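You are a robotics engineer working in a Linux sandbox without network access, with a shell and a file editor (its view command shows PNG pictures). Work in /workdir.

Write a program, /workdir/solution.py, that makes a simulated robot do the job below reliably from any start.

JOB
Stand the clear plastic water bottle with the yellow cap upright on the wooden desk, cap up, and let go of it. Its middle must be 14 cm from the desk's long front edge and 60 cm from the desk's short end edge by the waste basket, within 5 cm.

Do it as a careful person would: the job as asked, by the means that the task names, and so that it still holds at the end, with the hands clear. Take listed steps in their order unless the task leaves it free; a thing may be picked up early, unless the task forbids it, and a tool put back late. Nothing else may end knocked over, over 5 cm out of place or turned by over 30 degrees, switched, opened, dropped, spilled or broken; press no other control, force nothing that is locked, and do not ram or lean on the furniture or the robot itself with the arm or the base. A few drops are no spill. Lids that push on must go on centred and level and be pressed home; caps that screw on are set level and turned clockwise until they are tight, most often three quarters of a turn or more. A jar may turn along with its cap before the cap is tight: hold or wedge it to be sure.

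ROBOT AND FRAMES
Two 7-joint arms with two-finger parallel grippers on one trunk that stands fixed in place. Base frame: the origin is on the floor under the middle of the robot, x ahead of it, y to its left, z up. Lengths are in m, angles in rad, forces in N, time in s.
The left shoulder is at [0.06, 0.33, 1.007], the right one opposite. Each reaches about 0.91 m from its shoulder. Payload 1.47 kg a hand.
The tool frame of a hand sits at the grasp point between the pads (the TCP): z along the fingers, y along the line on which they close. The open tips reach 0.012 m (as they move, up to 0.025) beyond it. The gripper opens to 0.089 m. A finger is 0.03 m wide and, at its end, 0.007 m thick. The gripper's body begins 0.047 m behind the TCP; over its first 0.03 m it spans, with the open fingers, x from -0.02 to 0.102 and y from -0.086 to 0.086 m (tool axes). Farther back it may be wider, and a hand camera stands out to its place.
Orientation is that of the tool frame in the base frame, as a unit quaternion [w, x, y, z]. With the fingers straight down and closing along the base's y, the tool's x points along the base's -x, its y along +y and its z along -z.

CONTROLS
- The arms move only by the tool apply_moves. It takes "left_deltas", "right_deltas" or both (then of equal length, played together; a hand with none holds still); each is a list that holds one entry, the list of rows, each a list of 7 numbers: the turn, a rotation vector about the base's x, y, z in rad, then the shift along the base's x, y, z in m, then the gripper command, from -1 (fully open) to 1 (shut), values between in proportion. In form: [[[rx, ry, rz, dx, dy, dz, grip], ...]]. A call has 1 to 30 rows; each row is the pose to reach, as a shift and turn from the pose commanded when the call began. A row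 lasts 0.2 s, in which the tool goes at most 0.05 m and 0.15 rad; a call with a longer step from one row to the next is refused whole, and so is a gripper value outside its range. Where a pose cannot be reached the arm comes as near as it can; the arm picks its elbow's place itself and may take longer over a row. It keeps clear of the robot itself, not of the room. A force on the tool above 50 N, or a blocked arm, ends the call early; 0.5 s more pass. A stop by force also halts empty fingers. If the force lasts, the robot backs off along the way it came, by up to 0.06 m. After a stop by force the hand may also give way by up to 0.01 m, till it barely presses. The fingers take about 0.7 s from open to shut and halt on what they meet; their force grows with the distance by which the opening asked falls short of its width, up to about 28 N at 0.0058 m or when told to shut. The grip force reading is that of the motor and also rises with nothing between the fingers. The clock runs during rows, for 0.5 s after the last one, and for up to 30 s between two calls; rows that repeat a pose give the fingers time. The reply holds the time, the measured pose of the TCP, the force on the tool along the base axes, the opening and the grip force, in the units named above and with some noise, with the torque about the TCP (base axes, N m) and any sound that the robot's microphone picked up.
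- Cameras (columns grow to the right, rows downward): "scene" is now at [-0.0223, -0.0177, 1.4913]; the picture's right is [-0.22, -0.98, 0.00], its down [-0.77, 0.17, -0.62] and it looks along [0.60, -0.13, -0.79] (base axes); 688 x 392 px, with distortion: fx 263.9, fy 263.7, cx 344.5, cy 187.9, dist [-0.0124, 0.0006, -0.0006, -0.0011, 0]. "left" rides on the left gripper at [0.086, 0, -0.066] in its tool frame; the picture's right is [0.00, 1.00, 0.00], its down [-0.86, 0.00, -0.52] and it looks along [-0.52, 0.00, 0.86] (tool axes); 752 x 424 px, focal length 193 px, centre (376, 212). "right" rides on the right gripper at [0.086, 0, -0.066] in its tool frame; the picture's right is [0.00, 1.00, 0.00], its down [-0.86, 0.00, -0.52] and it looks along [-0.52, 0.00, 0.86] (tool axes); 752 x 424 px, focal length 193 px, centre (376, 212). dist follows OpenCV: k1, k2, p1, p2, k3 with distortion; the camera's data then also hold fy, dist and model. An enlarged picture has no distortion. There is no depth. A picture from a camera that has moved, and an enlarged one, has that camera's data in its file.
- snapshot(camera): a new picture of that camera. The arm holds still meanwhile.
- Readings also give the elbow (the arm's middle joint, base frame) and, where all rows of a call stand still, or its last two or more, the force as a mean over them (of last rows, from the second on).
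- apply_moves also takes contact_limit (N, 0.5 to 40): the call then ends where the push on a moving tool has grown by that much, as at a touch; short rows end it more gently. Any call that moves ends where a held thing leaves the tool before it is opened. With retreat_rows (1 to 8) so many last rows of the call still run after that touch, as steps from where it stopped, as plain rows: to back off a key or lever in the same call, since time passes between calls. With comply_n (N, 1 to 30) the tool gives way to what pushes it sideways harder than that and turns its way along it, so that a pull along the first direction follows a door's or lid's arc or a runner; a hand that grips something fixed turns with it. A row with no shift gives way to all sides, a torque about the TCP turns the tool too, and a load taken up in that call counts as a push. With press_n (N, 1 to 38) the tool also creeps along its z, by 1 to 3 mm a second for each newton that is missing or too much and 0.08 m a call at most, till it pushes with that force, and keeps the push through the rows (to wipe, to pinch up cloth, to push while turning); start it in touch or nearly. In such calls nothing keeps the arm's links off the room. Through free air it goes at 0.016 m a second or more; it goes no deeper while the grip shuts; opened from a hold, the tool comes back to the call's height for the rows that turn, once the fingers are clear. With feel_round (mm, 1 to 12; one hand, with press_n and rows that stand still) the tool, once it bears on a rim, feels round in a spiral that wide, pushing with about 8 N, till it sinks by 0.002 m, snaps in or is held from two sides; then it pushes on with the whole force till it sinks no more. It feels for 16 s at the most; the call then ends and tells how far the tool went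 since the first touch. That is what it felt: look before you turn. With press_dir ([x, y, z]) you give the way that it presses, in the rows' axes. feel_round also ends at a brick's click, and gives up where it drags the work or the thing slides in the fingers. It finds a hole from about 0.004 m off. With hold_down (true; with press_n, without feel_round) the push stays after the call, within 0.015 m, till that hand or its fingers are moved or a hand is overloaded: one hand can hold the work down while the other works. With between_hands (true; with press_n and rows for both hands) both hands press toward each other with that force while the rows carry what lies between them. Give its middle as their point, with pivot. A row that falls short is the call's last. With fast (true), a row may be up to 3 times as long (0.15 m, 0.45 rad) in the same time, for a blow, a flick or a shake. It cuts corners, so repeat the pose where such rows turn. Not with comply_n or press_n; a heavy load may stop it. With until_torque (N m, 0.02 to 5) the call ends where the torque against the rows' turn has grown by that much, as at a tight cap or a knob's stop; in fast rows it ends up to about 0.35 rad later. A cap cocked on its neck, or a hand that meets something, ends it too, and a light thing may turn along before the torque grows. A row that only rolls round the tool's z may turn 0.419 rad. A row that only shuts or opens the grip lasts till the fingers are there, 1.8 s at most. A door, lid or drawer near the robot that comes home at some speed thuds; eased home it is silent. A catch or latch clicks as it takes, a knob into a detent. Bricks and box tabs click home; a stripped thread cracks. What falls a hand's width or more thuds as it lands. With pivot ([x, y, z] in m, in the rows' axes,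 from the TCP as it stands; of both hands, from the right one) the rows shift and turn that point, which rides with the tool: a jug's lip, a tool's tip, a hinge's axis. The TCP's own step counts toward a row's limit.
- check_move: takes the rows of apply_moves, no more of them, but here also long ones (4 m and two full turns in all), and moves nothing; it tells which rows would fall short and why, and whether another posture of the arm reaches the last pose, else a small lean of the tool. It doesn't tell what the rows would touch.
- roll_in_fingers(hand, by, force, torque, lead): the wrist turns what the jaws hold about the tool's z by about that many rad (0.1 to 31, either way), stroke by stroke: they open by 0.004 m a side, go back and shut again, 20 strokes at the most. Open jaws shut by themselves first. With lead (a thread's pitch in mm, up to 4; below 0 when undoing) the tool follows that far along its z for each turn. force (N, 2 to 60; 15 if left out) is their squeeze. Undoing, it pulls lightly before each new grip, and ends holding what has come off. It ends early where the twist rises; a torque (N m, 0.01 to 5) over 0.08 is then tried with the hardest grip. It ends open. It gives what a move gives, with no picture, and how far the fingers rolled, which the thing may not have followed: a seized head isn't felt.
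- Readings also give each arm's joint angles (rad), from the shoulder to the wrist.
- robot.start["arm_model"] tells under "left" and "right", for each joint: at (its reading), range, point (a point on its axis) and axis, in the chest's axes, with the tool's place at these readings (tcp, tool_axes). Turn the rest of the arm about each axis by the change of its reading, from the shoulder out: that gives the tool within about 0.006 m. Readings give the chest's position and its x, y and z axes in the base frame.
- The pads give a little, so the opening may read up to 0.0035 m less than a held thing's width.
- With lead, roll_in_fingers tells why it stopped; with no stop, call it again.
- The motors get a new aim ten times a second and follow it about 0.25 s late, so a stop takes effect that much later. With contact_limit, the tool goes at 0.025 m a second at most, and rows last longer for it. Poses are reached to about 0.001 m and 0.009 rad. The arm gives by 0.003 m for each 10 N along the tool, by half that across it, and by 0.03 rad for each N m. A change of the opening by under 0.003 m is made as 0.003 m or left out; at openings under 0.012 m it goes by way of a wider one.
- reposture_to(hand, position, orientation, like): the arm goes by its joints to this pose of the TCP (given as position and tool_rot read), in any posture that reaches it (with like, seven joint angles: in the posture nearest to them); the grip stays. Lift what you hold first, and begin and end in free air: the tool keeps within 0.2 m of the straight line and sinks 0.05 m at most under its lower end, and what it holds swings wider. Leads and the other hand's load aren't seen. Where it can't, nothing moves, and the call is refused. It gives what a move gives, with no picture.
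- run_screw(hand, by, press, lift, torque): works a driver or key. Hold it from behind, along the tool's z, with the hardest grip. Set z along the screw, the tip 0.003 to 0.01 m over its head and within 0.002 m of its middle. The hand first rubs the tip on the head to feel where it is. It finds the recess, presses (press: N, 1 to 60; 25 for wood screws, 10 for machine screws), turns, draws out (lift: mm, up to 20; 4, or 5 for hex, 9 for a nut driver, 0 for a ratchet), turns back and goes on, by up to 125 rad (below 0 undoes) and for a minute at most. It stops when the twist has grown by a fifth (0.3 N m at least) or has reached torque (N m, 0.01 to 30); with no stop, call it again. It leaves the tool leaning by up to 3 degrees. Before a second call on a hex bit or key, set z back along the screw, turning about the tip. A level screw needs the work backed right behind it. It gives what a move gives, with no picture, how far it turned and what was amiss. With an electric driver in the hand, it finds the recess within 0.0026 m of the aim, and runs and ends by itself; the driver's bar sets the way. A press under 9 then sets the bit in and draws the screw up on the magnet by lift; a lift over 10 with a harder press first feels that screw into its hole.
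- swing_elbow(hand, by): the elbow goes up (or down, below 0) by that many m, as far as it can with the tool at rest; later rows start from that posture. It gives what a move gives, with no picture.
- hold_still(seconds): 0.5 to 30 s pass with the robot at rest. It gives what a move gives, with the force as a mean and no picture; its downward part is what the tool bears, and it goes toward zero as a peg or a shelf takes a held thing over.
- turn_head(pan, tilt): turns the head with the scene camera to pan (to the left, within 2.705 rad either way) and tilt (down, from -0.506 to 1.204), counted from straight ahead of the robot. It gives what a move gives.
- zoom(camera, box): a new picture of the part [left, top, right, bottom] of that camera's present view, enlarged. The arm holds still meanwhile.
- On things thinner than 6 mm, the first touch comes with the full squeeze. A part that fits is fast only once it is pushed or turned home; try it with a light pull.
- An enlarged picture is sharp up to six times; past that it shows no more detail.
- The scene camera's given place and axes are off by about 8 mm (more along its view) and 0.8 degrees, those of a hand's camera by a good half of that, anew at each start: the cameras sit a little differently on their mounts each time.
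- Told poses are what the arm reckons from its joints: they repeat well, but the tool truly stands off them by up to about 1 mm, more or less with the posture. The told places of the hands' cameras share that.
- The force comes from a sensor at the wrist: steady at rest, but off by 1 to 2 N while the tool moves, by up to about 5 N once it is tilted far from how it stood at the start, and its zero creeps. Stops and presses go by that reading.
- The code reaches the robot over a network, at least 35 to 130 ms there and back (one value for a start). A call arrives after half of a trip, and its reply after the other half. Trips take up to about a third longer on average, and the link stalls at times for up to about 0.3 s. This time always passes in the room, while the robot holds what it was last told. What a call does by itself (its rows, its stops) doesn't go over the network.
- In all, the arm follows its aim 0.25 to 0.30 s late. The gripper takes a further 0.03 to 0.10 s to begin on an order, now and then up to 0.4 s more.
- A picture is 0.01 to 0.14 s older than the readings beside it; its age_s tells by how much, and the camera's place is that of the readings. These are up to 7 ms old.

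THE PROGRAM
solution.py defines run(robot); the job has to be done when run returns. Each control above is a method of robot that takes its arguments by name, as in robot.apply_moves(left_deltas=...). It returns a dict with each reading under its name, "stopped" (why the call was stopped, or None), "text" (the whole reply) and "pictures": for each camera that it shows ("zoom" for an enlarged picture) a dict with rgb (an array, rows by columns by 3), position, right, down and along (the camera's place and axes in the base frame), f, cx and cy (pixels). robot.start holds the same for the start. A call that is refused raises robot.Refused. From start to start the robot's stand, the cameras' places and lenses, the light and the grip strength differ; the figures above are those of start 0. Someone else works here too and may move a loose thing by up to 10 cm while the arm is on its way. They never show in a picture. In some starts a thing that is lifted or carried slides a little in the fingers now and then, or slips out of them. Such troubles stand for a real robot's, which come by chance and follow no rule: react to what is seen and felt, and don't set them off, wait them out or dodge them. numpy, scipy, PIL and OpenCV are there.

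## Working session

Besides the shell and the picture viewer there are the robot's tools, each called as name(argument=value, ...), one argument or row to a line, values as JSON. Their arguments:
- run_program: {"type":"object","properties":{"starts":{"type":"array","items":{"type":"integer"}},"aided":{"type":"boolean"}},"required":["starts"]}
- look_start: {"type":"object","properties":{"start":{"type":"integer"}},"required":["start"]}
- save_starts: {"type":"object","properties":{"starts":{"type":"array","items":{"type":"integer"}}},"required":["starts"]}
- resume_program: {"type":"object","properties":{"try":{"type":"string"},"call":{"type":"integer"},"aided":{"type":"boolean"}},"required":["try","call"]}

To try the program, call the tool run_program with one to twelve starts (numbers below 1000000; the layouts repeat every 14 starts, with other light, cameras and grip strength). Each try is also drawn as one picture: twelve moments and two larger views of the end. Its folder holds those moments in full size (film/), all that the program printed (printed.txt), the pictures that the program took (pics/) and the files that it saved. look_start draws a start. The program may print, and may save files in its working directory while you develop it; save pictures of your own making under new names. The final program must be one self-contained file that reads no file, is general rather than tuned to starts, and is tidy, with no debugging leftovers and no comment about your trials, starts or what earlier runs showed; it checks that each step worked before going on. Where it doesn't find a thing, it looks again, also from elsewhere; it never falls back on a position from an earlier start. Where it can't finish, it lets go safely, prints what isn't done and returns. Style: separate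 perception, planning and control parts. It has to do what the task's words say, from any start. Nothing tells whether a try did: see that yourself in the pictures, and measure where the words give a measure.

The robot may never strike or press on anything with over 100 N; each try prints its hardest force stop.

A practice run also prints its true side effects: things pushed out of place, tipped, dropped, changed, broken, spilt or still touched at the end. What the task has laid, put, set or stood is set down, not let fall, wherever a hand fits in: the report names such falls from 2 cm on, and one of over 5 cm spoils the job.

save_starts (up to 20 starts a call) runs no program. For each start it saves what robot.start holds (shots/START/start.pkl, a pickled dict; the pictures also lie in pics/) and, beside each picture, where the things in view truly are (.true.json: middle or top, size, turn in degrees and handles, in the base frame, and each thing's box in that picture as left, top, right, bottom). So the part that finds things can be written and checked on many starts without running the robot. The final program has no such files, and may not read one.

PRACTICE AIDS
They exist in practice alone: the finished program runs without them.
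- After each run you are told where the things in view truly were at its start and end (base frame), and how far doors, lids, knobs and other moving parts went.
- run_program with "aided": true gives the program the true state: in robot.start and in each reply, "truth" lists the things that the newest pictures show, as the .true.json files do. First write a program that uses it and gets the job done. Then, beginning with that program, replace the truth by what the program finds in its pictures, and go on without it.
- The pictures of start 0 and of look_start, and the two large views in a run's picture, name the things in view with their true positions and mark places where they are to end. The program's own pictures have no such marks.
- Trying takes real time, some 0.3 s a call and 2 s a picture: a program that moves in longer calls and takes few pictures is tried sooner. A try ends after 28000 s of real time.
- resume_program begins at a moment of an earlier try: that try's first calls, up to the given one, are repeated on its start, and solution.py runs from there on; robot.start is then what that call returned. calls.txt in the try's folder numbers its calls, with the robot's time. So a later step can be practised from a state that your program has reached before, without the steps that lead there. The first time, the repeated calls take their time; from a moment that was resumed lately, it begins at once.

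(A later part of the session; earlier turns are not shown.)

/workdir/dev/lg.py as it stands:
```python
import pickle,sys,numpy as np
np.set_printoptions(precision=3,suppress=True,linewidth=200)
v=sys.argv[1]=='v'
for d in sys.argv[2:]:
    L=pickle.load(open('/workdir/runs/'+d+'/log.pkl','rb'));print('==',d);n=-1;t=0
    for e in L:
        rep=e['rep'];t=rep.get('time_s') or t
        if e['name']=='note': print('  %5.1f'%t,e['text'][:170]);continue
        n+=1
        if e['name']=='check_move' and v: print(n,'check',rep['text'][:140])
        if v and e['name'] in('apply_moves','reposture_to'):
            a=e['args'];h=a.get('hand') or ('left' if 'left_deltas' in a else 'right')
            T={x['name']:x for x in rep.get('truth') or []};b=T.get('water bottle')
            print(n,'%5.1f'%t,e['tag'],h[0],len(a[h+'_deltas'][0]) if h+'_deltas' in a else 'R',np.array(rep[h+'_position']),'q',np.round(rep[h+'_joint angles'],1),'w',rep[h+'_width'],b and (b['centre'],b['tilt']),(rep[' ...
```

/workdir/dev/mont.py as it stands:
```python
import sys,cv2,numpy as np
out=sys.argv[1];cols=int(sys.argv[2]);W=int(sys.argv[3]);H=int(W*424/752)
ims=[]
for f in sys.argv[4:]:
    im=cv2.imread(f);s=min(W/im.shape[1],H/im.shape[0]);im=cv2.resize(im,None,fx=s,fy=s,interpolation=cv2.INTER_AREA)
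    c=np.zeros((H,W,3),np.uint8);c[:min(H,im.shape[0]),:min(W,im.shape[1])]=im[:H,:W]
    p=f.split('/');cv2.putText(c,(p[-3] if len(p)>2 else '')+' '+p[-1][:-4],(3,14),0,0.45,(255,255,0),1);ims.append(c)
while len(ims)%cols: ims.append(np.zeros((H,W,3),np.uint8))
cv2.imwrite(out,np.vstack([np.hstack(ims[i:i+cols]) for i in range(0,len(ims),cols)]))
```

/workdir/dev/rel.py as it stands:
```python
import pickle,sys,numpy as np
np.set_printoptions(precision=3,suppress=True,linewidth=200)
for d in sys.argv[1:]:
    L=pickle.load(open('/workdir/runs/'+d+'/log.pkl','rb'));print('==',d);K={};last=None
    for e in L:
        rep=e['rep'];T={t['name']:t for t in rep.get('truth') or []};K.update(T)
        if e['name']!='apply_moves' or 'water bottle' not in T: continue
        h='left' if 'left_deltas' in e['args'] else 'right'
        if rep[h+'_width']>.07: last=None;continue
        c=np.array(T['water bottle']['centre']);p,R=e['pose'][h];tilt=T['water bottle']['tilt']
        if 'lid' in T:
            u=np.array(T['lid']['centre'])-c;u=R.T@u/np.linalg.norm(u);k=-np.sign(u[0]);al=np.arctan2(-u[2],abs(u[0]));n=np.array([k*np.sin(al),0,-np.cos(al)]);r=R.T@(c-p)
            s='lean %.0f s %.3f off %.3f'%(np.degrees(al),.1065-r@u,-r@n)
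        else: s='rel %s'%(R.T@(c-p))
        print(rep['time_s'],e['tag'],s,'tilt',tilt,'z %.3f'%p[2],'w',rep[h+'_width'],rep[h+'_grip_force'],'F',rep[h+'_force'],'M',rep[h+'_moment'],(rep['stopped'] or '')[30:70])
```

run_program(
  starts=[20,21,22,23,24,25,26,27,28,29,30,31],
  aided=true,
)

```text
start 20: the program ran to its end; ended at 47 s after 29 calls; force stops 0; side effects: none; picture: runs/008_start20/film.png
truly, at the start (base frame, m): water bottle middle [0.631, 0.106, 0.782], turned -180.0 degrees; side desk front top [0.64, -0.13, 0.75], turned -90.0 degrees; lid middle [0.631, 0.209, 0.782], turned -180.0 degrees; screen cleaning pad middle [0.64, -0.027, 0.764], turned 0.0 degrees
truly, at the end (base frame, m): water bottle middle [0.647, -0.155, 0.856], turned 106.0 degrees; side desk front top [0.64, -0.13, 0.75], turned -90.0 degrees; lid middle [0.647, -0.155, 0.96], turned 106.0 degrees; screen cleaning pad middle [0.64, -0.027, 0.764], turned 0.0 degrees; percussion shaker middle [0.815, -0.115, 0.805], turned -90.0 degrees; cassette middle [0.805, -0.01, 0.755], turned -96.0 degrees; touch stylus middle [0.79, -0.251, 0.754], turned -85.0 degrees; cassette middle [0.82, 0.12, 0.755], turned -86.0 degrees; rechargeable battery middle [0.9, -0.061, 0.761], turned 0.0 degrees; rechargeable battery middle [0.9, -0.032, 0.761], turned 0.0 degrees; battery tray middle [0.9, -0.03, 0.758], turned -90.0 degrees; tape stop key middle [0.922, 0.076, 0.795], slid to -0.0 (shut 0.0, open 0.004)
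truly, parts that move: tape stop key slides from 0 (shut) to 4 (open) mm: -0 at the start, -0 to -0 on the way, -0 at the end; tape play key slides from 0 (shut) to 4 (open) mm: -0 at the start, -0 to -0 on the way, -0 at the end; tape rewind key slides from 0 (shut) to 4 (open) mm: -0 at the start, -0 to -0 on the way, -0 at the end; cassette lid turns from 0 (shut) to 100 (open) degrees: -0 at the start, -0 to -0 on the way, -0 at the end; top grey drawer unit drawer slides from 0 (shut) to 455 (open) mm: 0 at the start, 0 to 0 on the way, 0 at the end
Done: the bottle stands 0.145 m from the front edge and 0.595 m from the end.

start 21: the program ran to its end; ended at 47 s after 30 calls; force stops 0; side effects: none; picture: runs/008_start21/film.png
truly, at the start (base frame, m): water bottle middle [0.681, 0.106, 0.782], turned -180.0 degrees; side desk front top [0.69, -0.13, 0.75], turned -90.0 degrees; screen cleaning pad middle [0.69, -0.027, 0.764], turned 0.0 degrees; lid middle [0.681, 0.209, 0.782], turned -180.0 degrees; touch stylus middle [0.84, -0.251, 0.754], turned -85.0 degrees; percussion shaker middle [0.865, -0.115, 0.805], turned -90.0 degrees
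truly, at the end (base frame, m): water bottle middle [0.69, -0.14, 0.856], turned 108.0 degrees; side desk front top [0.69, -0.13, 0.75], turned -90.0 degrees; lid middle [0.69, -0.14, 0.96], turned 108.0 degrees; screen cleaning pad middle [0.69, -0.027, 0.764], turned 0.0 degrees; percussion shaker middle [0.865, -0.115, 0.805], turned -90.0 degrees; cassette middle [0.855, -0.01, 0.755], turned -96.0 degrees; touch stylus middle [0.84, -0.251, 0.754], turned -85.0 degrees; cassette middle [0.87, 0.12, 0.755], turned -86.0 degrees; rechargeable battery middle [0.95, -0.061, 0.761], turned 0.0 degrees; rechargeable battery middle [0.95, -0.032, 0.761], turned 0.0 degrees; rechargeable battery middle [0.95, 0.0, 0.761], turned 0.0 degrees; battery tray middle [0.95, -0.03, 0.758], turned -90.0 degrees; tape stop key middle [0.972, 0.076, 0.795], slid to -0.0 (shut 0.0, open 0.004)
truly, parts that move: tape stop key slides from 0 (shut) to 4 (open) mm: -0 at the start, -0 to -0 on the way, -0 at the end; tape play key slides from 0 (shut) to 4 (open) mm: -0 at the start, -0 to -0 on the way, -0 at the end; tape rewind key slides from 0 (shut) to 4 (open) mm: -0 at the start, -0 to -0 on the way, -0 at the end; cassette lid turns from 0 (shut) to 100 (open) degrees: -0 at the start, -0 to -0 on the way, -0 at the end; top grey drawer unit drawer slides from 0 (shut) to 455 (open) mm: 0 at the start, 0 to 0 on the way, 0 at the end
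Done: the bottle stands 0.141 m from the front edge and 0.595 m from the end.

start 22: the program ran to its end; ended at 101 s after 56 calls; force stops 0; side effects: screen pad was pushed out of place; picture: runs/008_start22/film.png
truly, at the start (base frame, m): water bottle middle [0.681, 0.156, 0.782], turned -180.0 degrees; side desk front top [0.69, -0.08, 0.75], turned -90.0 degrees; lid middle [0.681, 0.259, 0.782], turned -180.0 degrees; screen cleaning pad middle [0.69, 0.023, 0.764], turned 0.0 degrees
truly, at the end (base frame, m): water bottle middle [0.716, -0.134, 0.856], turned 111.0 degrees; side desk front top [0.69, -0.08, 0.75], turned -90.0 degrees; lid middle [0.716, -0.134, 0.96], turned 111.0 degrees; mug middle [0.875, 0.32, 0.797], turned 50.0 degrees; screen cleaning pad middle [0.712, -0.057, 0.764], turned 44.0 degrees; cassette middle [0.87, 0.17, 0.755], turned -86.0 degrees; cassette middle [0.855, 0.04, 0.755], turned -96.0 degrees; touch stylus middle [0.84, -0.201, 0.754], turned -85.0 degrees; tape rewind key middle [0.972, 0.214, 0.795], slid to -0.0 (shut 0.0, open 0.004); tape play key middle [0.972, 0.17, 0.795], slid to -0.0 (shut 0.0, open 0.004); tape stop key middle [0.972, 0.126, 0.795], slid to -0.0 (shut 0.0, open 0.004)
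truly, parts that move: tape stop key slides from 0 (shut) to 4 (open) mm: -0 at the start, -0 to -0 on the way, -0 at the end; tape play key slides from 0 (shut) to 4 (open) mm: -0 at the start, -0 to -0 on the way, -0 at the end; tape rewind key slides from 0 (shut) to 4 (open) mm: -0 at the start, -0 to -0 on the way, -0 at the end; cassette lid turns from 0 (shut) to 100 (open) degrees: -0 at the start, -0 to -0 on the way, -0 at the end; top grey drawer unit drawer slides from 0 (shut) to 455 (open) mm: 0 at the start, 0 to 0 on the way, 0 at the end
Looking for the bottle anew: the label is not between the fingers
Not done: the bottle does not stand in its place, because the bottle is nowhere to be seen on the desk.

start 23: the program ran to its end; ended at 48 s after 29 calls; force stops 0; side effects: none; picture: runs/008_start23/film.png
truly, at the start (base frame, m): water bottle middle [0.631, 0.106, 0.782], turned -180.0 degrees; side desk front top [0.64, -0.13, 0.75], turned -90.0 degrees; lid middle [0.631, 0.209, 0.782], turned -180.0 degrees; screen cleaning pad middle [0.64, -0.027, 0.764], turned 0.0 degrees; mug middle [0.825, 0.27, 0.797], turned 50.0 degrees; percussion shaker middle [0.815, -0.115, 0.805], turned -90.0 degrees; cassette middle [0.82, 0.12, 0.755], turned -86.0 degrees
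truly, at the end (base frame, m): water bottle middle [0.64, -0.15, 0.856], turned 106.0 degrees; side desk front top [0.64, -0.13, 0.75], turned -90.0 degrees; lid middle [0.64, -0.15, 0.96], turned 106.0 degrees; screen cleaning pad middle [0.64, -0.027, 0.764], turned 0.0 degrees; percussion shaker middle [0.815, -0.115, 0.805], turned -90.0 degrees; cassette middle [0.805, -0.01, 0.755], turned -96.0 degrees; touch stylus middle [0.79, -0.251, 0.754], turned -85.0 degrees; cassette middle [0.82, 0.12, 0.755], turned -86.0 degrees; rechargeable battery middle [0.9, -0.061, 0.761], turned 0.0 degrees; rechargeable battery middle [0.9, -0.032, 0.761], turned 0.0 degrees; battery tray middle [0.9, -0.03, 0.758], turned -90.0 degrees; tape stop key middle [0.922, 0.076, 0.795], slid to -0.0 (shut 0.0, open 0.004)
truly, parts that move: tape stop key slides from 0 (shut) to 4 (open) mm: -0 at the start, -0 to -0 on the way, -0 at the end; tape play key slides from 0 (shut) to 4 (open) mm: -0 at the start, -0 to -0 on the way, -0 at the end; tape rewind key slides from 0 (shut) to 4 (open) mm: -0 at the start, -0 to -0 on the way, -0 at the end; cassette lid turns from 0 (shut) to 100 (open) degrees: -0 at the start, -0 to -0 on the way, -0 at the end; top grey drawer unit drawer slides from 0 (shut) to 455 (open) mm: 0 at the start, 0 to 0 on the way, 0 at the end
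Done: the bottle stands 0.144 m from the front edge and 0.594 m from the end.

start 24: the program ran to its end; ended at 51 s after 31 calls; force stops 0; side effects: none; picture: runs/008_start24/film.png
truly, at the start (base frame, m): water bottle middle [0.681, 0.106, 0.782], turned -180.0 degrees; side desk front top [0.69, -0.13, 0.75], turned -90.0 degrees
truly, at the end (base frame, m): water bottle middle [0.694, -0.16, 0.856], turned 107.0 degrees; side desk front top [0.69, -0.13, 0.75], turned -90.0 degrees; lid middle [0.694, -0.16, 0.96], turned 107.0 degrees; screen cleaning pad middle [0.69, -0.027, 0.764], turned 0.0 degrees; percussion shaker middle [0.865, -0.115, 0.805], turned -90.0 degrees; cassette middle [0.855, -0.01, 0.755], turned -96.0 degrees; touch stylus middle [0.84, -0.251, 0.754], turned -85.0 degrees; cassette middle [0.87, 0.12, 0.755], turned -86.0 degrees; rechargeable battery middle [0.95, 0.0, 0.761], turned 0.0 degrees; battery tray middle [0.95, -0.03, 0.758], turned -90.0 degrees; tape stop key middle [0.972, 0.076, 0.795], slid to -0.0 (shut 0.0, open 0.004)
truly, parts that move: tape stop key slides from 0 (shut) to 4 (open) mm: -0 at the start, -0 to -0 on the way, -0 at the end; tape play key slides from 0 (shut) to 4 (open) mm: -0 at the start, -0 to -0 on the way, -0 at the end; tape rewind key slides from 0 (shut) to 4 (open) mm: -0 at the start, -0 to -0 on the way, -0 at the end; cassette lid turns from 0 (shut) to 100 (open) degrees: -0 at the start, -0 to -0 on the way, -0 at the end; top grey drawer unit drawer slides from 0 (shut) to 455 (open) mm: 0 at the start, 0 to 0 on the way, 0 at the end
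Done: the bottle stands 0.139 m from the front edge and 0.598 m from the end.

start 25: the program ran to its end; ended at 48 s after 30 calls; force stops 0; side effects: none; picture: runs/008_start25/film.png
truly, at the start (base frame, m): water bottle middle [0.681, 0.156, 0.782], turned -180.0 degrees; side desk front top [0.69, -0.08, 0.75], turned -90.0 degrees; lid middle [0.681, 0.259, 0.782], turned -180.0 degrees; screen cleaning pad middle [0.69, 0.023, 0.764], turned 0.0 degrees
truly, at the end (base frame, m): water bottle middle [0.698, -0.112, 0.856], turned 111.0 degrees; side desk front top [0.69, -0.08, 0.75], turned -90.0 degrees; lid middle [0.698, -0.112, 0.96], turned 111.0 degrees; screen cleaning pad middle [0.69, 0.023, 0.764], turned 0.0 degrees; percussion shaker middle [0.865, -0.065, 0.805], turned -90.0 degrees; cassette middle [0.855, 0.04, 0.755], turned -96.0 degrees; touch stylus middle [0.84, -0.201, 0.754], turned -85.0 degrees; cassette middle [0.87, 0.17, 0.755], turned -86.0 degrees; rechargeable battery middle [0.95, -0.011, 0.761], turned 0.0 degrees; rechargeable battery middle [0.95, 0.018, 0.761], turned 0.0 degrees; rechargeable battery middle [0.95, 0.05, 0.761], turned 0.0 degrees; battery tray middle [0.95, 0.02, 0.758], turned -90.0 degrees
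truly, parts that move: tape stop key slides from 0 (shut) to 4 (open) mm: -0 at the start, -0 to -0 on the way, -0 at the end; tape play key slides from 0 (shut) to 4 (open) mm: -0 at the start, -0 to -0 on the way, -0 at the end; tape rewind key slides from 0 (shut) to 4 (open) mm: -0 at the start, -0 to -0 on the way, -0 at the end; cassette lid turns from 0 (shut) to 100 (open) degrees: -0 at the start, -0 to -0 on the way, -0 at the end; top grey drawer unit drawer slides from 0 (shut) to 455 (open) mm: 0 at the start, 0 to 0 on the way, 0 at the end
Done: the bottle stands 0.140 m from the front edge and 0.597 m from the end.

start 26: the program ran to its end; ended at 47 s after 30 calls; force stops 0; side effects: none; picture: runs/008_start26/film.png
truly, at the start (base frame, m): water bottle middle [0.681, 0.106, 0.782], turned -180.0 degrees; side desk front top [0.69, -0.13, 0.75], turned -90.0 degrees; lid middle [0.681, 0.209, 0.782], turned -180.0 degrees; touch stylus middle [0.84, -0.251, 0.754], turned -85.0 degrees; screen cleaning pad middle [0.69, -0.027, 0.764], turned 0.0 degrees; percussion shaker middle [0.865, -0.115, 0.805], turned -90.0 degrees; red patch lead middle [0.938, -0.387, 0.769]
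truly, at the end (base frame, m): water bottle middle [0.691, -0.149, 0.856], turned 107.0 degrees; side desk front top [0.69, -0.13, 0.75], turned -90.0 degrees; lid middle [0.691, -0.149, 0.96], turned 107.0 degrees; screen cleaning pad middle [0.69, -0.027, 0.764], turned 0.0 degrees; percussion shaker middle [0.865, -0.115, 0.805], turned -90.0 degrees; cassette middle [0.855, -0.01, 0.755], turned -96.0 degrees; touch stylus middle [0.84, -0.251, 0.754], turned -85.0 degrees; cassette middle [0.87, 0.12, 0.755], turned -86.0 degrees; rechargeable battery middle [0.95, -0.061, 0.761], turned 0.0 degrees; rechargeable battery middle [0.95, -0.032, 0.761], turned 0.0 degrees; rechargeable battery middle [0.95, 0.0, 0.761], turned 0.0 degrees; battery tray middle [0.95, -0.03, 0.758], turned -90.0 degrees; tape stop key middle [0.972, 0.076, 0.795], slid to -0.0 (shut 0.0, open 0.004)
truly, parts that move: tape stop key slides from 0 (shut) to 4 (open) mm: -0 at the start, -0 to -0 on the way, -0 at the end; tape play key slides from 0 (shut) to 4 (open) mm: -0 at the start, -0 to -0 on the way, -0 at the end; tape rewind key slides from 0 (shut) to 4 (open) mm: -0 at the start, -0 to -0 on the way, -0 at the end; cassette lid turns from 0 (shut) to 100 (open) degrees: -0 at the start, -0 to -0 on the way, -0 at the end; top grey drawer unit drawer slides from 0 (shut) to 455 (open) mm: 0 at the start, 0 to 0 on the way, 0 at the end
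Done: the bottle stands 0.135 m from the front edge and 0.602 m from the end.

start 27: the program ran to its end; ended at 49 s after 29 calls; force stops 0; side effects: none; picture: runs/008_start27/film.png
truly, at the start (base frame, m): water bottle middle [0.681, 0.156, 0.782], turned -180.0 degrees; side desk front top [0.69, -0.08, 0.75], turned -90.0 degrees; lid middle [0.681, 0.259, 0.782], turned -180.0 degrees; mug middle [0.875, 0.32, 0.797], turned 50.0 degrees; screen cleaning pad middle [0.69, 0.023, 0.764], turned 0.0 degrees; cassette middle [0.87, 0.17, 0.755], turned -86.0 degrees
truly, at the end (base frame, m): water bottle middle [0.683, -0.093, 0.856], turned 110.0 degrees; side desk front top [0.69, -0.08, 0.75], turned -90.0 degrees; lid middle [0.683, -0.093, 0.96], turned 110.0 degrees; screen cleaning pad middle [0.69, 0.023, 0.764], turned 0.0 degrees; percussion shaker middle [0.865, -0.065, 0.805], turned -90.0 degrees; cassette middle [0.855, 0.04, 0.755], turned -96.0 degrees; touch stylus middle [0.84, -0.201, 0.754], turned -85.0 degrees; cassette middle [0.87, 0.17, 0.755], turned -86.0 degrees; rechargeable battery middle [0.95, -0.011, 0.761], turned 0.0 degrees; rechargeable battery middle [0.95, 0.018, 0.761], turned 0.0 degrees; rechargeable battery middle [0.95, 0.05, 0.761], turned 0.0 degrees; battery tray middle [0.95, 0.02, 0.758], turned -90.0 degrees
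truly, parts that move: tape stop key slides from 0 (shut) to 4 (open) mm: -0 at the start, -0 to -0 on the way, -0 at the end; tape play key slides from 0 (shut) to 4 (open) mm: -0 at the start, -0 to -0 on the way, -0 at the end; tape rewind key slides from 0 (shut) to 4 (open) mm: -0 at the start, -0 to -0 on the way, -0 at the end; cassette lid turns from 0 (shut) to 100 (open) degrees: -0 at the start, -0 to -0 on the way, -0 at the end; top grey drawer unit drawer slides from 0 (shut) to 455 (open) mm: 0 at the start, 0 to 0 on the way, 0 at the end
Done: the bottle stands 0.143 m from the front edge and 0.593 m from the end.

start 28: the program ran to its end; ended at 47 s after 29 calls; force stops 0; side effects: none; picture: runs/008_start28/film.png
truly, at the start (base frame, m): water bottle middle [0.631, 0.106, 0.782], turned -180.0 degrees; side desk front top [0.64, -0.13, 0.75], turned -90.0 degrees; lid middle [0.631, 0.209, 0.782], turned -180.0 degrees; screen cleaning pad middle [0.64, -0.027, 0.764], turned 0.0 degrees; touch stylus middle [0.79, -0.251, 0.754], turned -85.0 degrees; percussion shaker middle [0.815, -0.115, 0.805], turned -90.0 degrees
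truly, at the end (base frame, m): water bottle middle [0.637, -0.148, 0.856], turned 106.0 degrees; side desk front top [0.64, -0.13, 0.75], turned -90.0 degrees; lid middle [0.637, -0.148, 0.96], turned 106.0 degrees; screen cleaning pad middle [0.64, -0.027, 0.764], turned 0.0 degrees; percussion shaker middle [0.815, -0.115, 0.805], turned -90.0 degrees; cassette middle [0.805, -0.01, 0.755], turned -96.0 degrees; touch stylus middle [0.79, -0.251, 0.754], turned -85.0 degrees; cassette middle [0.82, 0.12, 0.755], turned -86.0 degrees; rechargeable battery middle [0.9, -0.061, 0.761], turned 0.0 degrees; rechargeable battery middle [0.9, -0.032, 0.761], turned 0.0 degrees; rechargeable battery middle [0.9, 0.0, 0.761], turned 0.0 degrees; battery tray middle [0.9, -0.03, 0.758], turned -90.0 degrees; tape stop key middle [0.922, 0.076, 0.795], slid to -0.0 (shut 0.0, open 0.004)
truly, parts that move: tape stop key slides from 0 (shut) to 4 (open) mm: -0 at the start, -0 to -0 on the way, -0 at the end; tape play key slides from 0 (shut) to 4 (open) mm: -0 at the start, -0 to -0 on the way, -0 at the end; tape rewind key slides from 0 (shut) to 4 (open) mm: -0 at the start, -0 to -0 on the way, -0 at the end; cassette lid turns from 0 (shut) to 100 (open) degrees: -0 at the start, -0 to -0 on the way, -0 at the end; top grey drawer unit drawer slides from 0 (shut) to 455 (open) mm: 0 at the start, 0 to 0 on the way, 0 at the end
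Done: the bottle stands 0.139 m from the front edge and 0.598 m from the end.

start 29: the program ran to its end; ended at 48 s after 30 calls; force stops 0; side effects: none; picture: runs/008_start29/film.png
truly, at the start (base frame, m): water bottle middle [0.681, 0.106, 0.782], turned -180.0 degrees; side desk front top [0.69, -0.13, 0.75], turned -90.0 degrees; lid middle [0.681, 0.209, 0.782], turned -180.0 degrees; screen cleaning pad middle [0.69, -0.027, 0.764], turned 0.0 degrees
truly, at the end (base frame, m): water bottle middle [0.698, -0.14, 0.856], turned 108.0 degrees; side desk front top [0.69, -0.13, 0.75], turned -90.0 degrees; lid middle [0.698, -0.14, 0.96], turned 108.0 degrees; screen cleaning pad middle [0.69, -0.027, 0.764], turned 0.0 degrees; percussion shaker middle [0.865, -0.115, 0.805], turned -90.0 degrees; cassette middle [0.855, -0.01, 0.755], turned -96.0 degrees; touch stylus middle [0.84, -0.251, 0.754], turned -85.0 degrees; cassette middle [0.87, 0.12, 0.755], turned -86.0 degrees; rechargeable battery middle [0.95, -0.061, 0.761], turned 0.0 degrees; rechargeable battery middle [0.95, -0.032, 0.761], turned 0.0 degrees; rechargeable battery middle [0.95, 0.0, 0.761], turned 0.0 degrees; battery tray middle [0.95, -0.03, 0.758], turned -90.0 degrees; tape stop key middle [0.972, 0.076, 0.795], slid to -0.0 (shut 0.0, open 0.004); tape play key middle [0.972, 0.12, 0.795], slid to -0.0 (shut 0.0, open 0.004)
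truly, parts that move: tape stop key slides from 0 (shut) to 4 (open) mm: -0 at the start, -0 to -0 on the way, -0 at the end; tape play key slides from 0 (shut) to 4 (open) mm: -0 at the start, -0 to -0 on the way, -0 at the end; tape rewind key slides from 0 (shut) to 4 (open) mm: -0 at the start, -0 to -0 on the way, -0 at the end; cassette lid turns from 0 (shut) to 100 (open) degrees: -0 at the start, -0 to -0 on the way, -0 at the end; top grey drawer unit drawer slides from 0 (shut) to 455 (open) mm: 0 at the start, 0 to 0 on the way, 0 at the end
Done: the bottle stands 0.138 m from the front edge and 0.598 m from the end.

start 30: the program ran to its end; ended at 48 s after 29 calls; force stops 0; side effects: none; picture: runs/008_start30/film.png
truly, at the start (base frame, m): water bottle middle [0.681, 0.156, 0.782], turned -180.0 degrees; side desk front top [0.69, -0.08, 0.75], turned -90.0 degrees; lid middle [0.681, 0.259, 0.782], turned -180.0 degrees; screen cleaning pad middle [0.69, 0.024, 0.764], turned 0.0 degrees
truly, at the end (base frame, m): water bottle middle [0.688, -0.097, 0.856], turned 111.0 degrees; side desk front top [0.69, -0.08, 0.75], turned -90.0 degrees; lid middle [0.688, -0.097, 0.96], turned 111.0 degrees; screen cleaning pad middle [0.69, 0.024, 0.764], turned 0.0 degrees; percussion shaker middle [0.865, -0.065, 0.805], turned -90.0 degrees; cassette middle [0.855, 0.04, 0.755], turned -96.0 degrees; touch stylus middle [0.84, -0.2, 0.754], turned -85.0 degrees; cassette middle [0.87, 0.17, 0.755], turned -86.0 degrees; rechargeable battery middle [0.95, -0.011, 0.761], turned 0.0 degrees; rechargeable battery middle [0.95, 0.019, 0.761], turned 0.0 degrees; rechargeable battery middle [0.95, 0.051, 0.761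], turned 0.0 degrees; battery tray middle [0.95, 0.02, 0.758], turned -90.0 degrees; tape stop key middle [0.972, 0.126, 0.795], slid to -0.0 (shut 0.0, open 0.004)
truly, parts that move: tape stop key slides from 0 (shut) to 4 (open) mm: -0 at the start, -0 to -0 on the way, -0 at the end; tape play key slides from 0 (shut) to 4 (open) mm: -0 at the start, -0 to -0 on the way, -0 at the end; tape rewind key slides from 0 (shut) to 4 (open) mm: -0 at the start, -0 to -0 on the way, -0 at the end; cassette lid turns from 0 (shut) to 100 (open) degrees: -0 at the start, -0 to -0 on the way, -0 at the end; top grey drawer unit drawer slides from 0 (shut) to 455 (open) mm: 0 at the start, 0 to 0 on the way, 0 at the end
Done: the bottle stands 0.146 m from the front edge and 0.592 m from the end.

start 31: the program ran to its end; ended at 48 s after 29 calls; force stops 0; side effects: none; picture: runs/008_start31/film.png
truly, at the start (base frame, m): water bottle middle [0.631, 0.106, 0.782], turned -180.0 degrees; side desk front top [0.64, -0.13, 0.75], turned -90.0 degrees; lid middle [0.631, 0.209, 0.782], turned -180.0 degrees; screen cleaning pad middle [0.64, -0.027, 0.764], turned 0.0 degrees
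truly, at the end (base frame, m): water bottle middle [0.642, -0.155, 0.856], turned 105.0 degrees; side desk front top [0.64, -0.13, 0.75], turned -90.0 degrees; lid middle [0.642, -0.155, 0.96], turned 105.0 degrees; screen cleaning pad middle [0.64, -0.027, 0.764], turned 0.0 degrees; percussion shaker middle [0.815, -0.115, 0.805], turned -90.0 degrees; cassette middle [0.805, -0.01, 0.755], turned -96.0 degrees; touch stylus middle [0.79, -0.251, 0.754], turned -85.0 degrees; cassette middle [0.82, 0.12, 0.755], turned -86.0 degrees; rechargeable battery middle [0.9, -0.061, 0.761], turned 0.0 degrees; rechargeable battery middle [0.9, -0.032, 0.761], turned 0.0 degrees; battery tray middle [0.9, -0.03, 0.758], turned -90.0 degrees; tape stop key middle [0.922, 0.076, 0.795], slid to -0.0 (shut 0.0, open 0.004)
truly, parts that move: tape stop key slides from 0 (shut) to 4 (open) mm: -0 at the start, -0 to -0 on the way, -0 at the end; tape play key slides from 0 (shut) to 4 (open) mm: -0 at the start, -0 to -0 on the way, -0 at the end; tape rewind key slides from 0 (shut) to 4 (open) mm: -0 at the start, -0 to -0 on the way, -0 at the end; cassette lid turns from 0 (shut) to 100 (open) degrees: -0 at the start, -0 to -0 on the way, -0 at the end; top grey drawer unit drawer slides from 0 (shut) to 455 (open) mm: 0 at the start, 0 to 0 on the way, 0 at the end
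Done: the bottle stands 0.139 m from the front edge and 0.599 m from the end.
```

```bash
cd /workdir/dev; python lg.py v 008_start22 | cut -c1-200; python rel.py 008_start22 | cut -c1-200; ls ../runs/008_start22/pics | grep png | tr '\n' ' '
```

```text
== 008_start22
    0.0 find_desk corner err [-0.06  7.48  0.  ] -1.0
1   6.3 survey_desk r R [ 0.483 -0.266  1.   ] q [ 0.1 -0.4 -0.1  2.5  0.4  0.7  2.3] w 0.0888 ([0.681, 0.156, 0.782], 90) 
2   8.9 survey_desk l R [0.617 0.356 1.05 ] q [-0.1  0.3 -0.   1.4  0.2  1.5 -1.8] w 0.0888 ([0.681, 0.156, 0.782], 90) 
4  11.2 survey_desk l R [0.615 0.089 1.05 ] q [ 0.4  0.4 -0.1  1.3  0.3  1.4 -1.3] w 0.0888 ([0.681, 0.156, 0.782], 90) 
   11.2 survey_desk corner err [-7.393  5.754  0.   ] 0.5
   11.2   find 0.70 ([-7, 3, 3], 1)
   11.2   find 0.53 ([2, 7, 3], 1)
   11.2 seek [0.674 0.16  0.785] [0.017 1.    0.   ] err ([-7, 3, 3], 1)
   11.2 set_desk_height corner err [-7.358  1.754  2.841] 0.5
8  14.8 pick l R [0.675 0.255 1.053] q [-0.1  0.5  0.1  1.1  0.5  1.5 -1.7] w 0.0888 ([0.681, 0.156, 0.782], 90) 
9 check every row is in reach
10  16.2 aim l 4 [0.675 0.256 0.961] q [-0.1  0.5  0.1  1.4  0.5  1.3 -1.8] w 0.0888 ([0.681, 0.156, 0.782], 90) 
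   16.2   find 0.76 ([-7, 6, 0], 1)
12  18.6 aim l 4 [0.674 0.213 0.88 ] q [-0.1  0.6  0.1  1.5  0.5  1.1 -1.8] w 0.0888 ([0.681, 0.156, 0.782], 90) 
   18.6   find 0.83 ([-5, 5, -1], 1)
   18.6 aim [0.676 0.163 0.781] [0.01 1.   0.  ] err ([-5, 5, -1], 1)
14  23.2 take l 8 [0.676 0.158 0.824] q [ 0.   0.7  0.2  1.5  0.5  0.9 -1.8] w 0.0888 ([0.681, 0.156, 0.782], 90) 
15  26.8 take l 18 [0.676 0.159 0.775] q [-0.   0.8  0.2  1.5  0.6  0.8 -1.8] w 0.0888 ([0.682, 0.155, 0.781], 90) row 15 (left hand): the force on the tool changed by as muc
16  27.7 take l 1 [0.675 0.157 0.778] q [ 0.   0.8  0.2  1.5  0.5  0.8 -1.8] w 0.0888 ([0.682, 0.155, 0.781], 90) 
18  29.5 take l 3 [0.676 0.159 0.781] q [ 0.   0.8  0.2  1.5  0.5  0.8 -1.8] w 0.0588 ([0.676, 0.155, 0.781], 90) 
   29.5 set_desk_height corner err [-5.    11.    -6.197] 0.0
   29.5 take left 30 1 [0. 0. 1.] err ([1, 7, -3], 3)
19 check every row is in reach
20  35.2 carry l 25 [ 0.682 -0.083  0.916] q [ 0.6  0.8  0.1  1.2 -0.4  0.9 -2.2] w 0.0588 ([0.706, -0.082, 0.899], 2) 
21  38.9 carry l 14 [ 0.684 -0.087  0.886] q [-0.   0.9  0.5  1.6 -1.  -0.3 -2.8] w 0.0588 ([0.702, -0.111, 0.882], 18) 
   38.9 carry [ 0.685 -0.089  0.852] [0. 0. 1.] err ([-17, 28, -40], 105)
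   38.9   grip lean 32.5 s 0.112 off 0.002
   38.9 watch [ 0.685 -0.088  0.882] [-0.03   0.036  0.999] err ([-17, 24, -2], 15)
23  40.1 lower l 1 [ 0.684 -0.088  0.896] q [-0.1  1.   0.7  1.6 -1.1 -0.1 -2.8] w 0.0588 ([0.701, -0.112, 0.891], 15) 
24  42.9 lower l 21 [ 0.683 -0.088  0.864] q [-0.   1.   0.5  1.5 -1.2 -0.2 -2.7] w 0.0588 ([0.7, -0.112, 0.859], 14) row 11 (left hand): the force on the tool changed by as muc
   42.9   grip lean 33.5 s 0.113 off 0.006
   42.9 watch [ 0.687 -0.093  0.86 ] [-0.011  0.02   1.   ] err ([-14, 20, -1], 13)
   42.9 lower [ 0.687 -0.093  0.86 ] [-0.011  0.02   1.   ] err ([-14, 20, -1], 13)
26  44.7 let_go l 3 [ 0.684 -0.088  0.864] q [-0.   1.   0.6  1.5 -1.2 -0.2 -2.7] w 0.0888 ([0.718, -0.135, 0.857], 1) 
27  47.9 let_go l 12 [ 0.623 -0.006  1.044] q [ 0.1  0.5  0.2  1.5 -2.1 -0.6 -1.4] w 0.0888 ([0.716, -0.134, 0.856], 0) 
   47.9   find 0.39 ([532, -470, -78], 90)
   47.9   find 0.73 ([4, 6, 2], 0)
   47.9 seek [ 0.72  -0.128  0.86 ] [0. 0. 1.] err ([4, 6, 2], 0)
30  53.1 pick l R [0.615 0.361 1.044] q [-0.2  0.3 -0.   1.5  0.2  1.4 -1.8] w 0.0888 ([0.716, -0.134, 0.856], 0) 
31  55.6 pick r R [ 0.531 -0.119  1.043] q [-0.8 -0.8  1.5  2.5  1.2 -0.1  2.9] w 0.0888 ([0.716, -0.134, 0.856], 0) 
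32 check every row is in reach
33  57.0 aim r 4 [ 0.531 -0.118  0.947] q [-1.3 -0.5  2.1  2.5  1.  -0.6  3.1] w 0.0888 ([0.716, -0.134, 0.856], 0) 
   57.0   find 0.79 ([1, -4, 3], 0)
35  59.0 aim r 3 [ 0.61  -0.132  0.909] q [-2.1 -0.5  2.7  2.3  0.8 -0.7  3.1] w 0.0888 ([0.716, -0.134, 0.856], 0) 
   59.0   find 0.78 ([-1, -4, 3], 0)
   59.0 aim [ 0.715 -0.138  0.86 ] [0. 0. 1.] err ([-1, -4, 3], 0)
37  64.9 take r 12 [ 0.707 -0.138  0.854] q [-2.4 -0.8  2.8  2.   0.7 -0.7  3.1] w 0.0888 ([0.716, -0.134, 0.856], 0) 
   64.9 take MISHAP the label is not between the fingers
   64.9 pick MISHAP the label is not between the fingers
39  68.5 let_go r 13 [ 0.598 -0.132  1.043] q [-1.9 -0.2  2.6  2.2  1.4 -0.6  2.3] w 0.0888 ([0.716, -0.134, 0.856], 0) 
   68.5   find 0.17 ([125, 442, -70], 90)
   68.5   find 0.36 ([529, -481, -74], 90)
42  74.0 seek r R [ 0.491 -0.263  0.994] q [ 0.2 -0.4 -0.1  2.5  0.4  0.7  2.2] w 0.0888 ([0.716, -0.134, 0.856], 0) 
43  75.5 seek l R [0.615 0.09  1.044] q [ 0.4  0.4 -0.1  1.4  0.3  1.3 -1.3] w 0.0888 ([0.716, -0.134, 0.856], 0) 
   75.5   find 0.11 ([454, 723, -73], 90)
45  78.5 seek l R [0.616 0.359 1.044] q [-0.2  0.3  0.   1.5  0.2  1.4 -1.8] w 0.0888 ([0.716, -0.134, 0.856], 0) 
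46  80.5 seek r R [ 0.615 -0.289  1.044] q [ 0.2  0.3 -0.1  1.4 -0.2  1.4  1.8] w 0.0888 ([0.716, -0.134, 0.856], 0) 
   80.5   find 0.23 ([-3, 5, 1], 0)
48  83.4 seek r R [ 0.492 -0.264  0.994] q [ 0.1 -0.4 -0.1  2.5  0.4  0.7  2.2] w 0.0888 ([0.716, -0.134, 0.856], 0) 
   83.4   find 0.17 ([125, 441, -69], 90)
50  86.3 seek r R [ 0.615 -0.539  1.044] q [-0.3  0.3  0.1  1.4 -0.3  1.3  1.4] w 0.0888 ([0.716, -0.134, 0.856], 0) 
   86.3   find 0.23 ([394, -351, -57], 90)
52  89.1 seek r R [ 0.491 -0.264  0.994] q [ 0.2 -0.4 -0.1  2.5  0.4  0.7  2.2] w 0.0888 ([0.716, -0.134, 0.856], 0) 
53  94.8 seek l R [0.563 0.14  0.994] q [ 0.3  0.  -0.   2.1  0.5  0.8  2. ] w 0.0888 ([0.716, -0.134, 0.856], 0) 
   94.8   find 0.32 ([511, -532, -73], 90)
55 100.4 seek l R [0.615 0.231 1.044] q [ 0.1  0.3  0.   1.5  0.2  1.4 -1.5] w 0.0888 ([0.716, -0.134, 0.856], 0) 
  100.4   find 0.13 ([122, 438, -77], 90)
  100.4 seek MISHAP the bottle is nowhere to be seen on the desk
== 008_start22
29.5 take rel [0.003 0.    0.002] tilt 90 z 0.781 w 0.0588 28.3 F [-0.1, 1.0, 3.0] M [0.07, -0.11, 0.11] 
35.2 carry rel [-0.015 -0.     0.026] tilt 2 z 0.916 w 0.0588 27.4 F [-0.1, 0.3, -4.5] M [-0.06, 0.07, -0.03] 
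38.9 carry rel [-0.011  0.     0.028] tilt 18 z 0.886 w 0.0588 28.3 F [-1.2, -0.3, -4.4] M [0.09, 0.01, 0.12] 
40.1 lower lean 48 s 0.119 off 0.027 tilt 15 z 0.896 w 0.0588 28.0 F [-0.8, -0.1, -4.3] M [0.1, 0.03, 0.09] 
42.9 lower lean 47 s 0.119 off 0.027 tilt 14 z 0.864 w 0.0588 27.4 F [-0.6, -1.3, -2.5] M [-0.11, -0.05, 0.09]  the force on the tool changed by as muc
000_left.png 000_right.png 000_scene.png 004_left.png 006_left.png 007_left.png 009_right.png 013_left.png 016_left.png 021_left.png 027_right.png 031_right.png 034_left.png 036_right.png 042_right.png 045_right.png 048_right.png 050_left.png 051_right.png 055_left.png 059_right.png 061_left.png 064_right.png 068_left.png 071_left.png 
```

View /workdir/runs/008_start22/film.png

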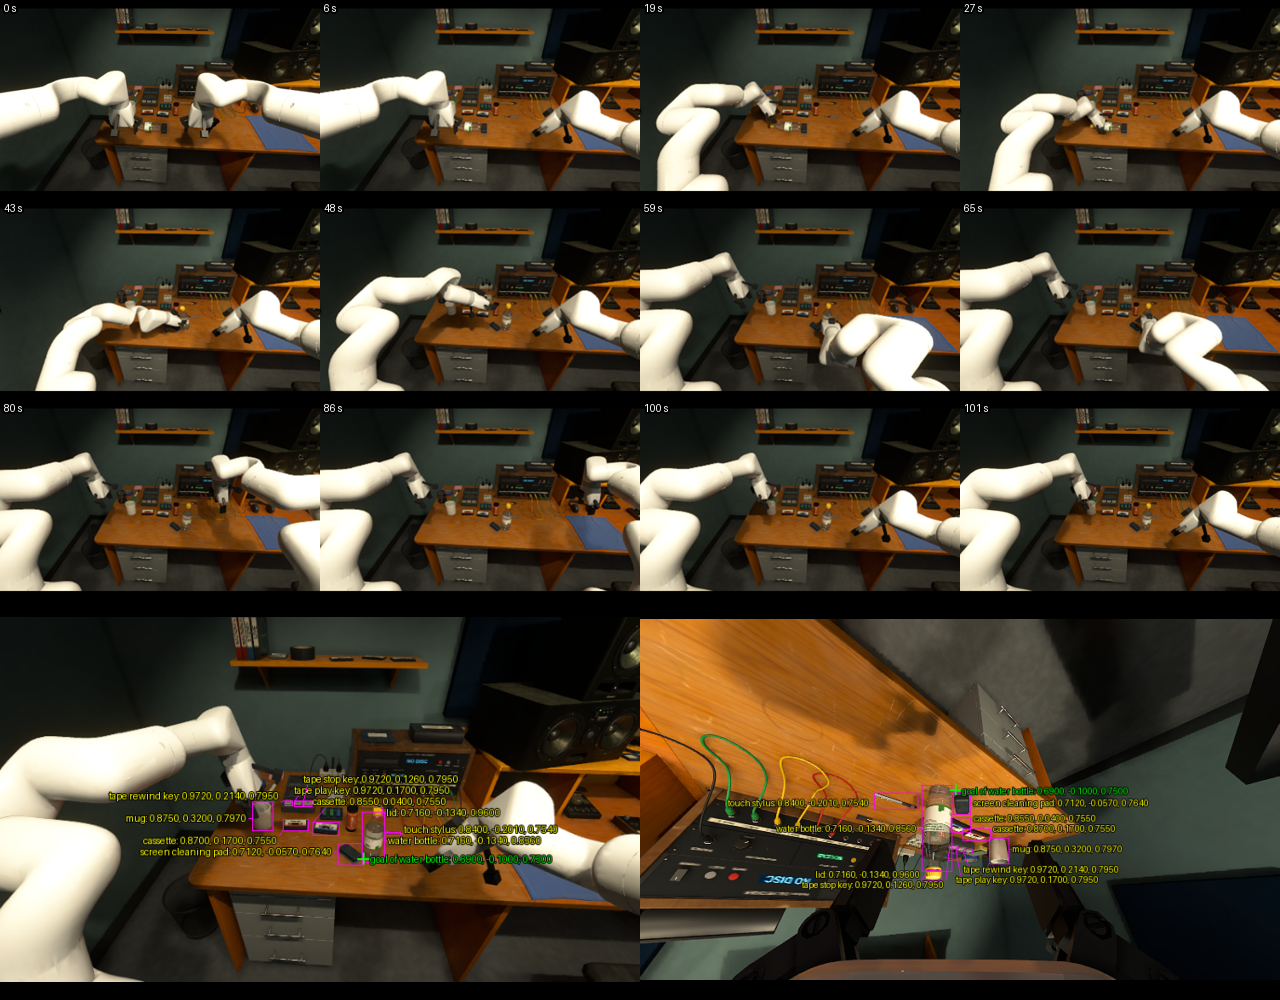

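```bash
cd /workdir/dev; P=../runs/008_start22/pics; python mont.py ../pics/v.png 2 752 $P/027_right.png $P/031_right.png $P/048_right.png $P/068_left.png $P/021_left.png $P/045_right.png && echo ok
```

```text
ok
```

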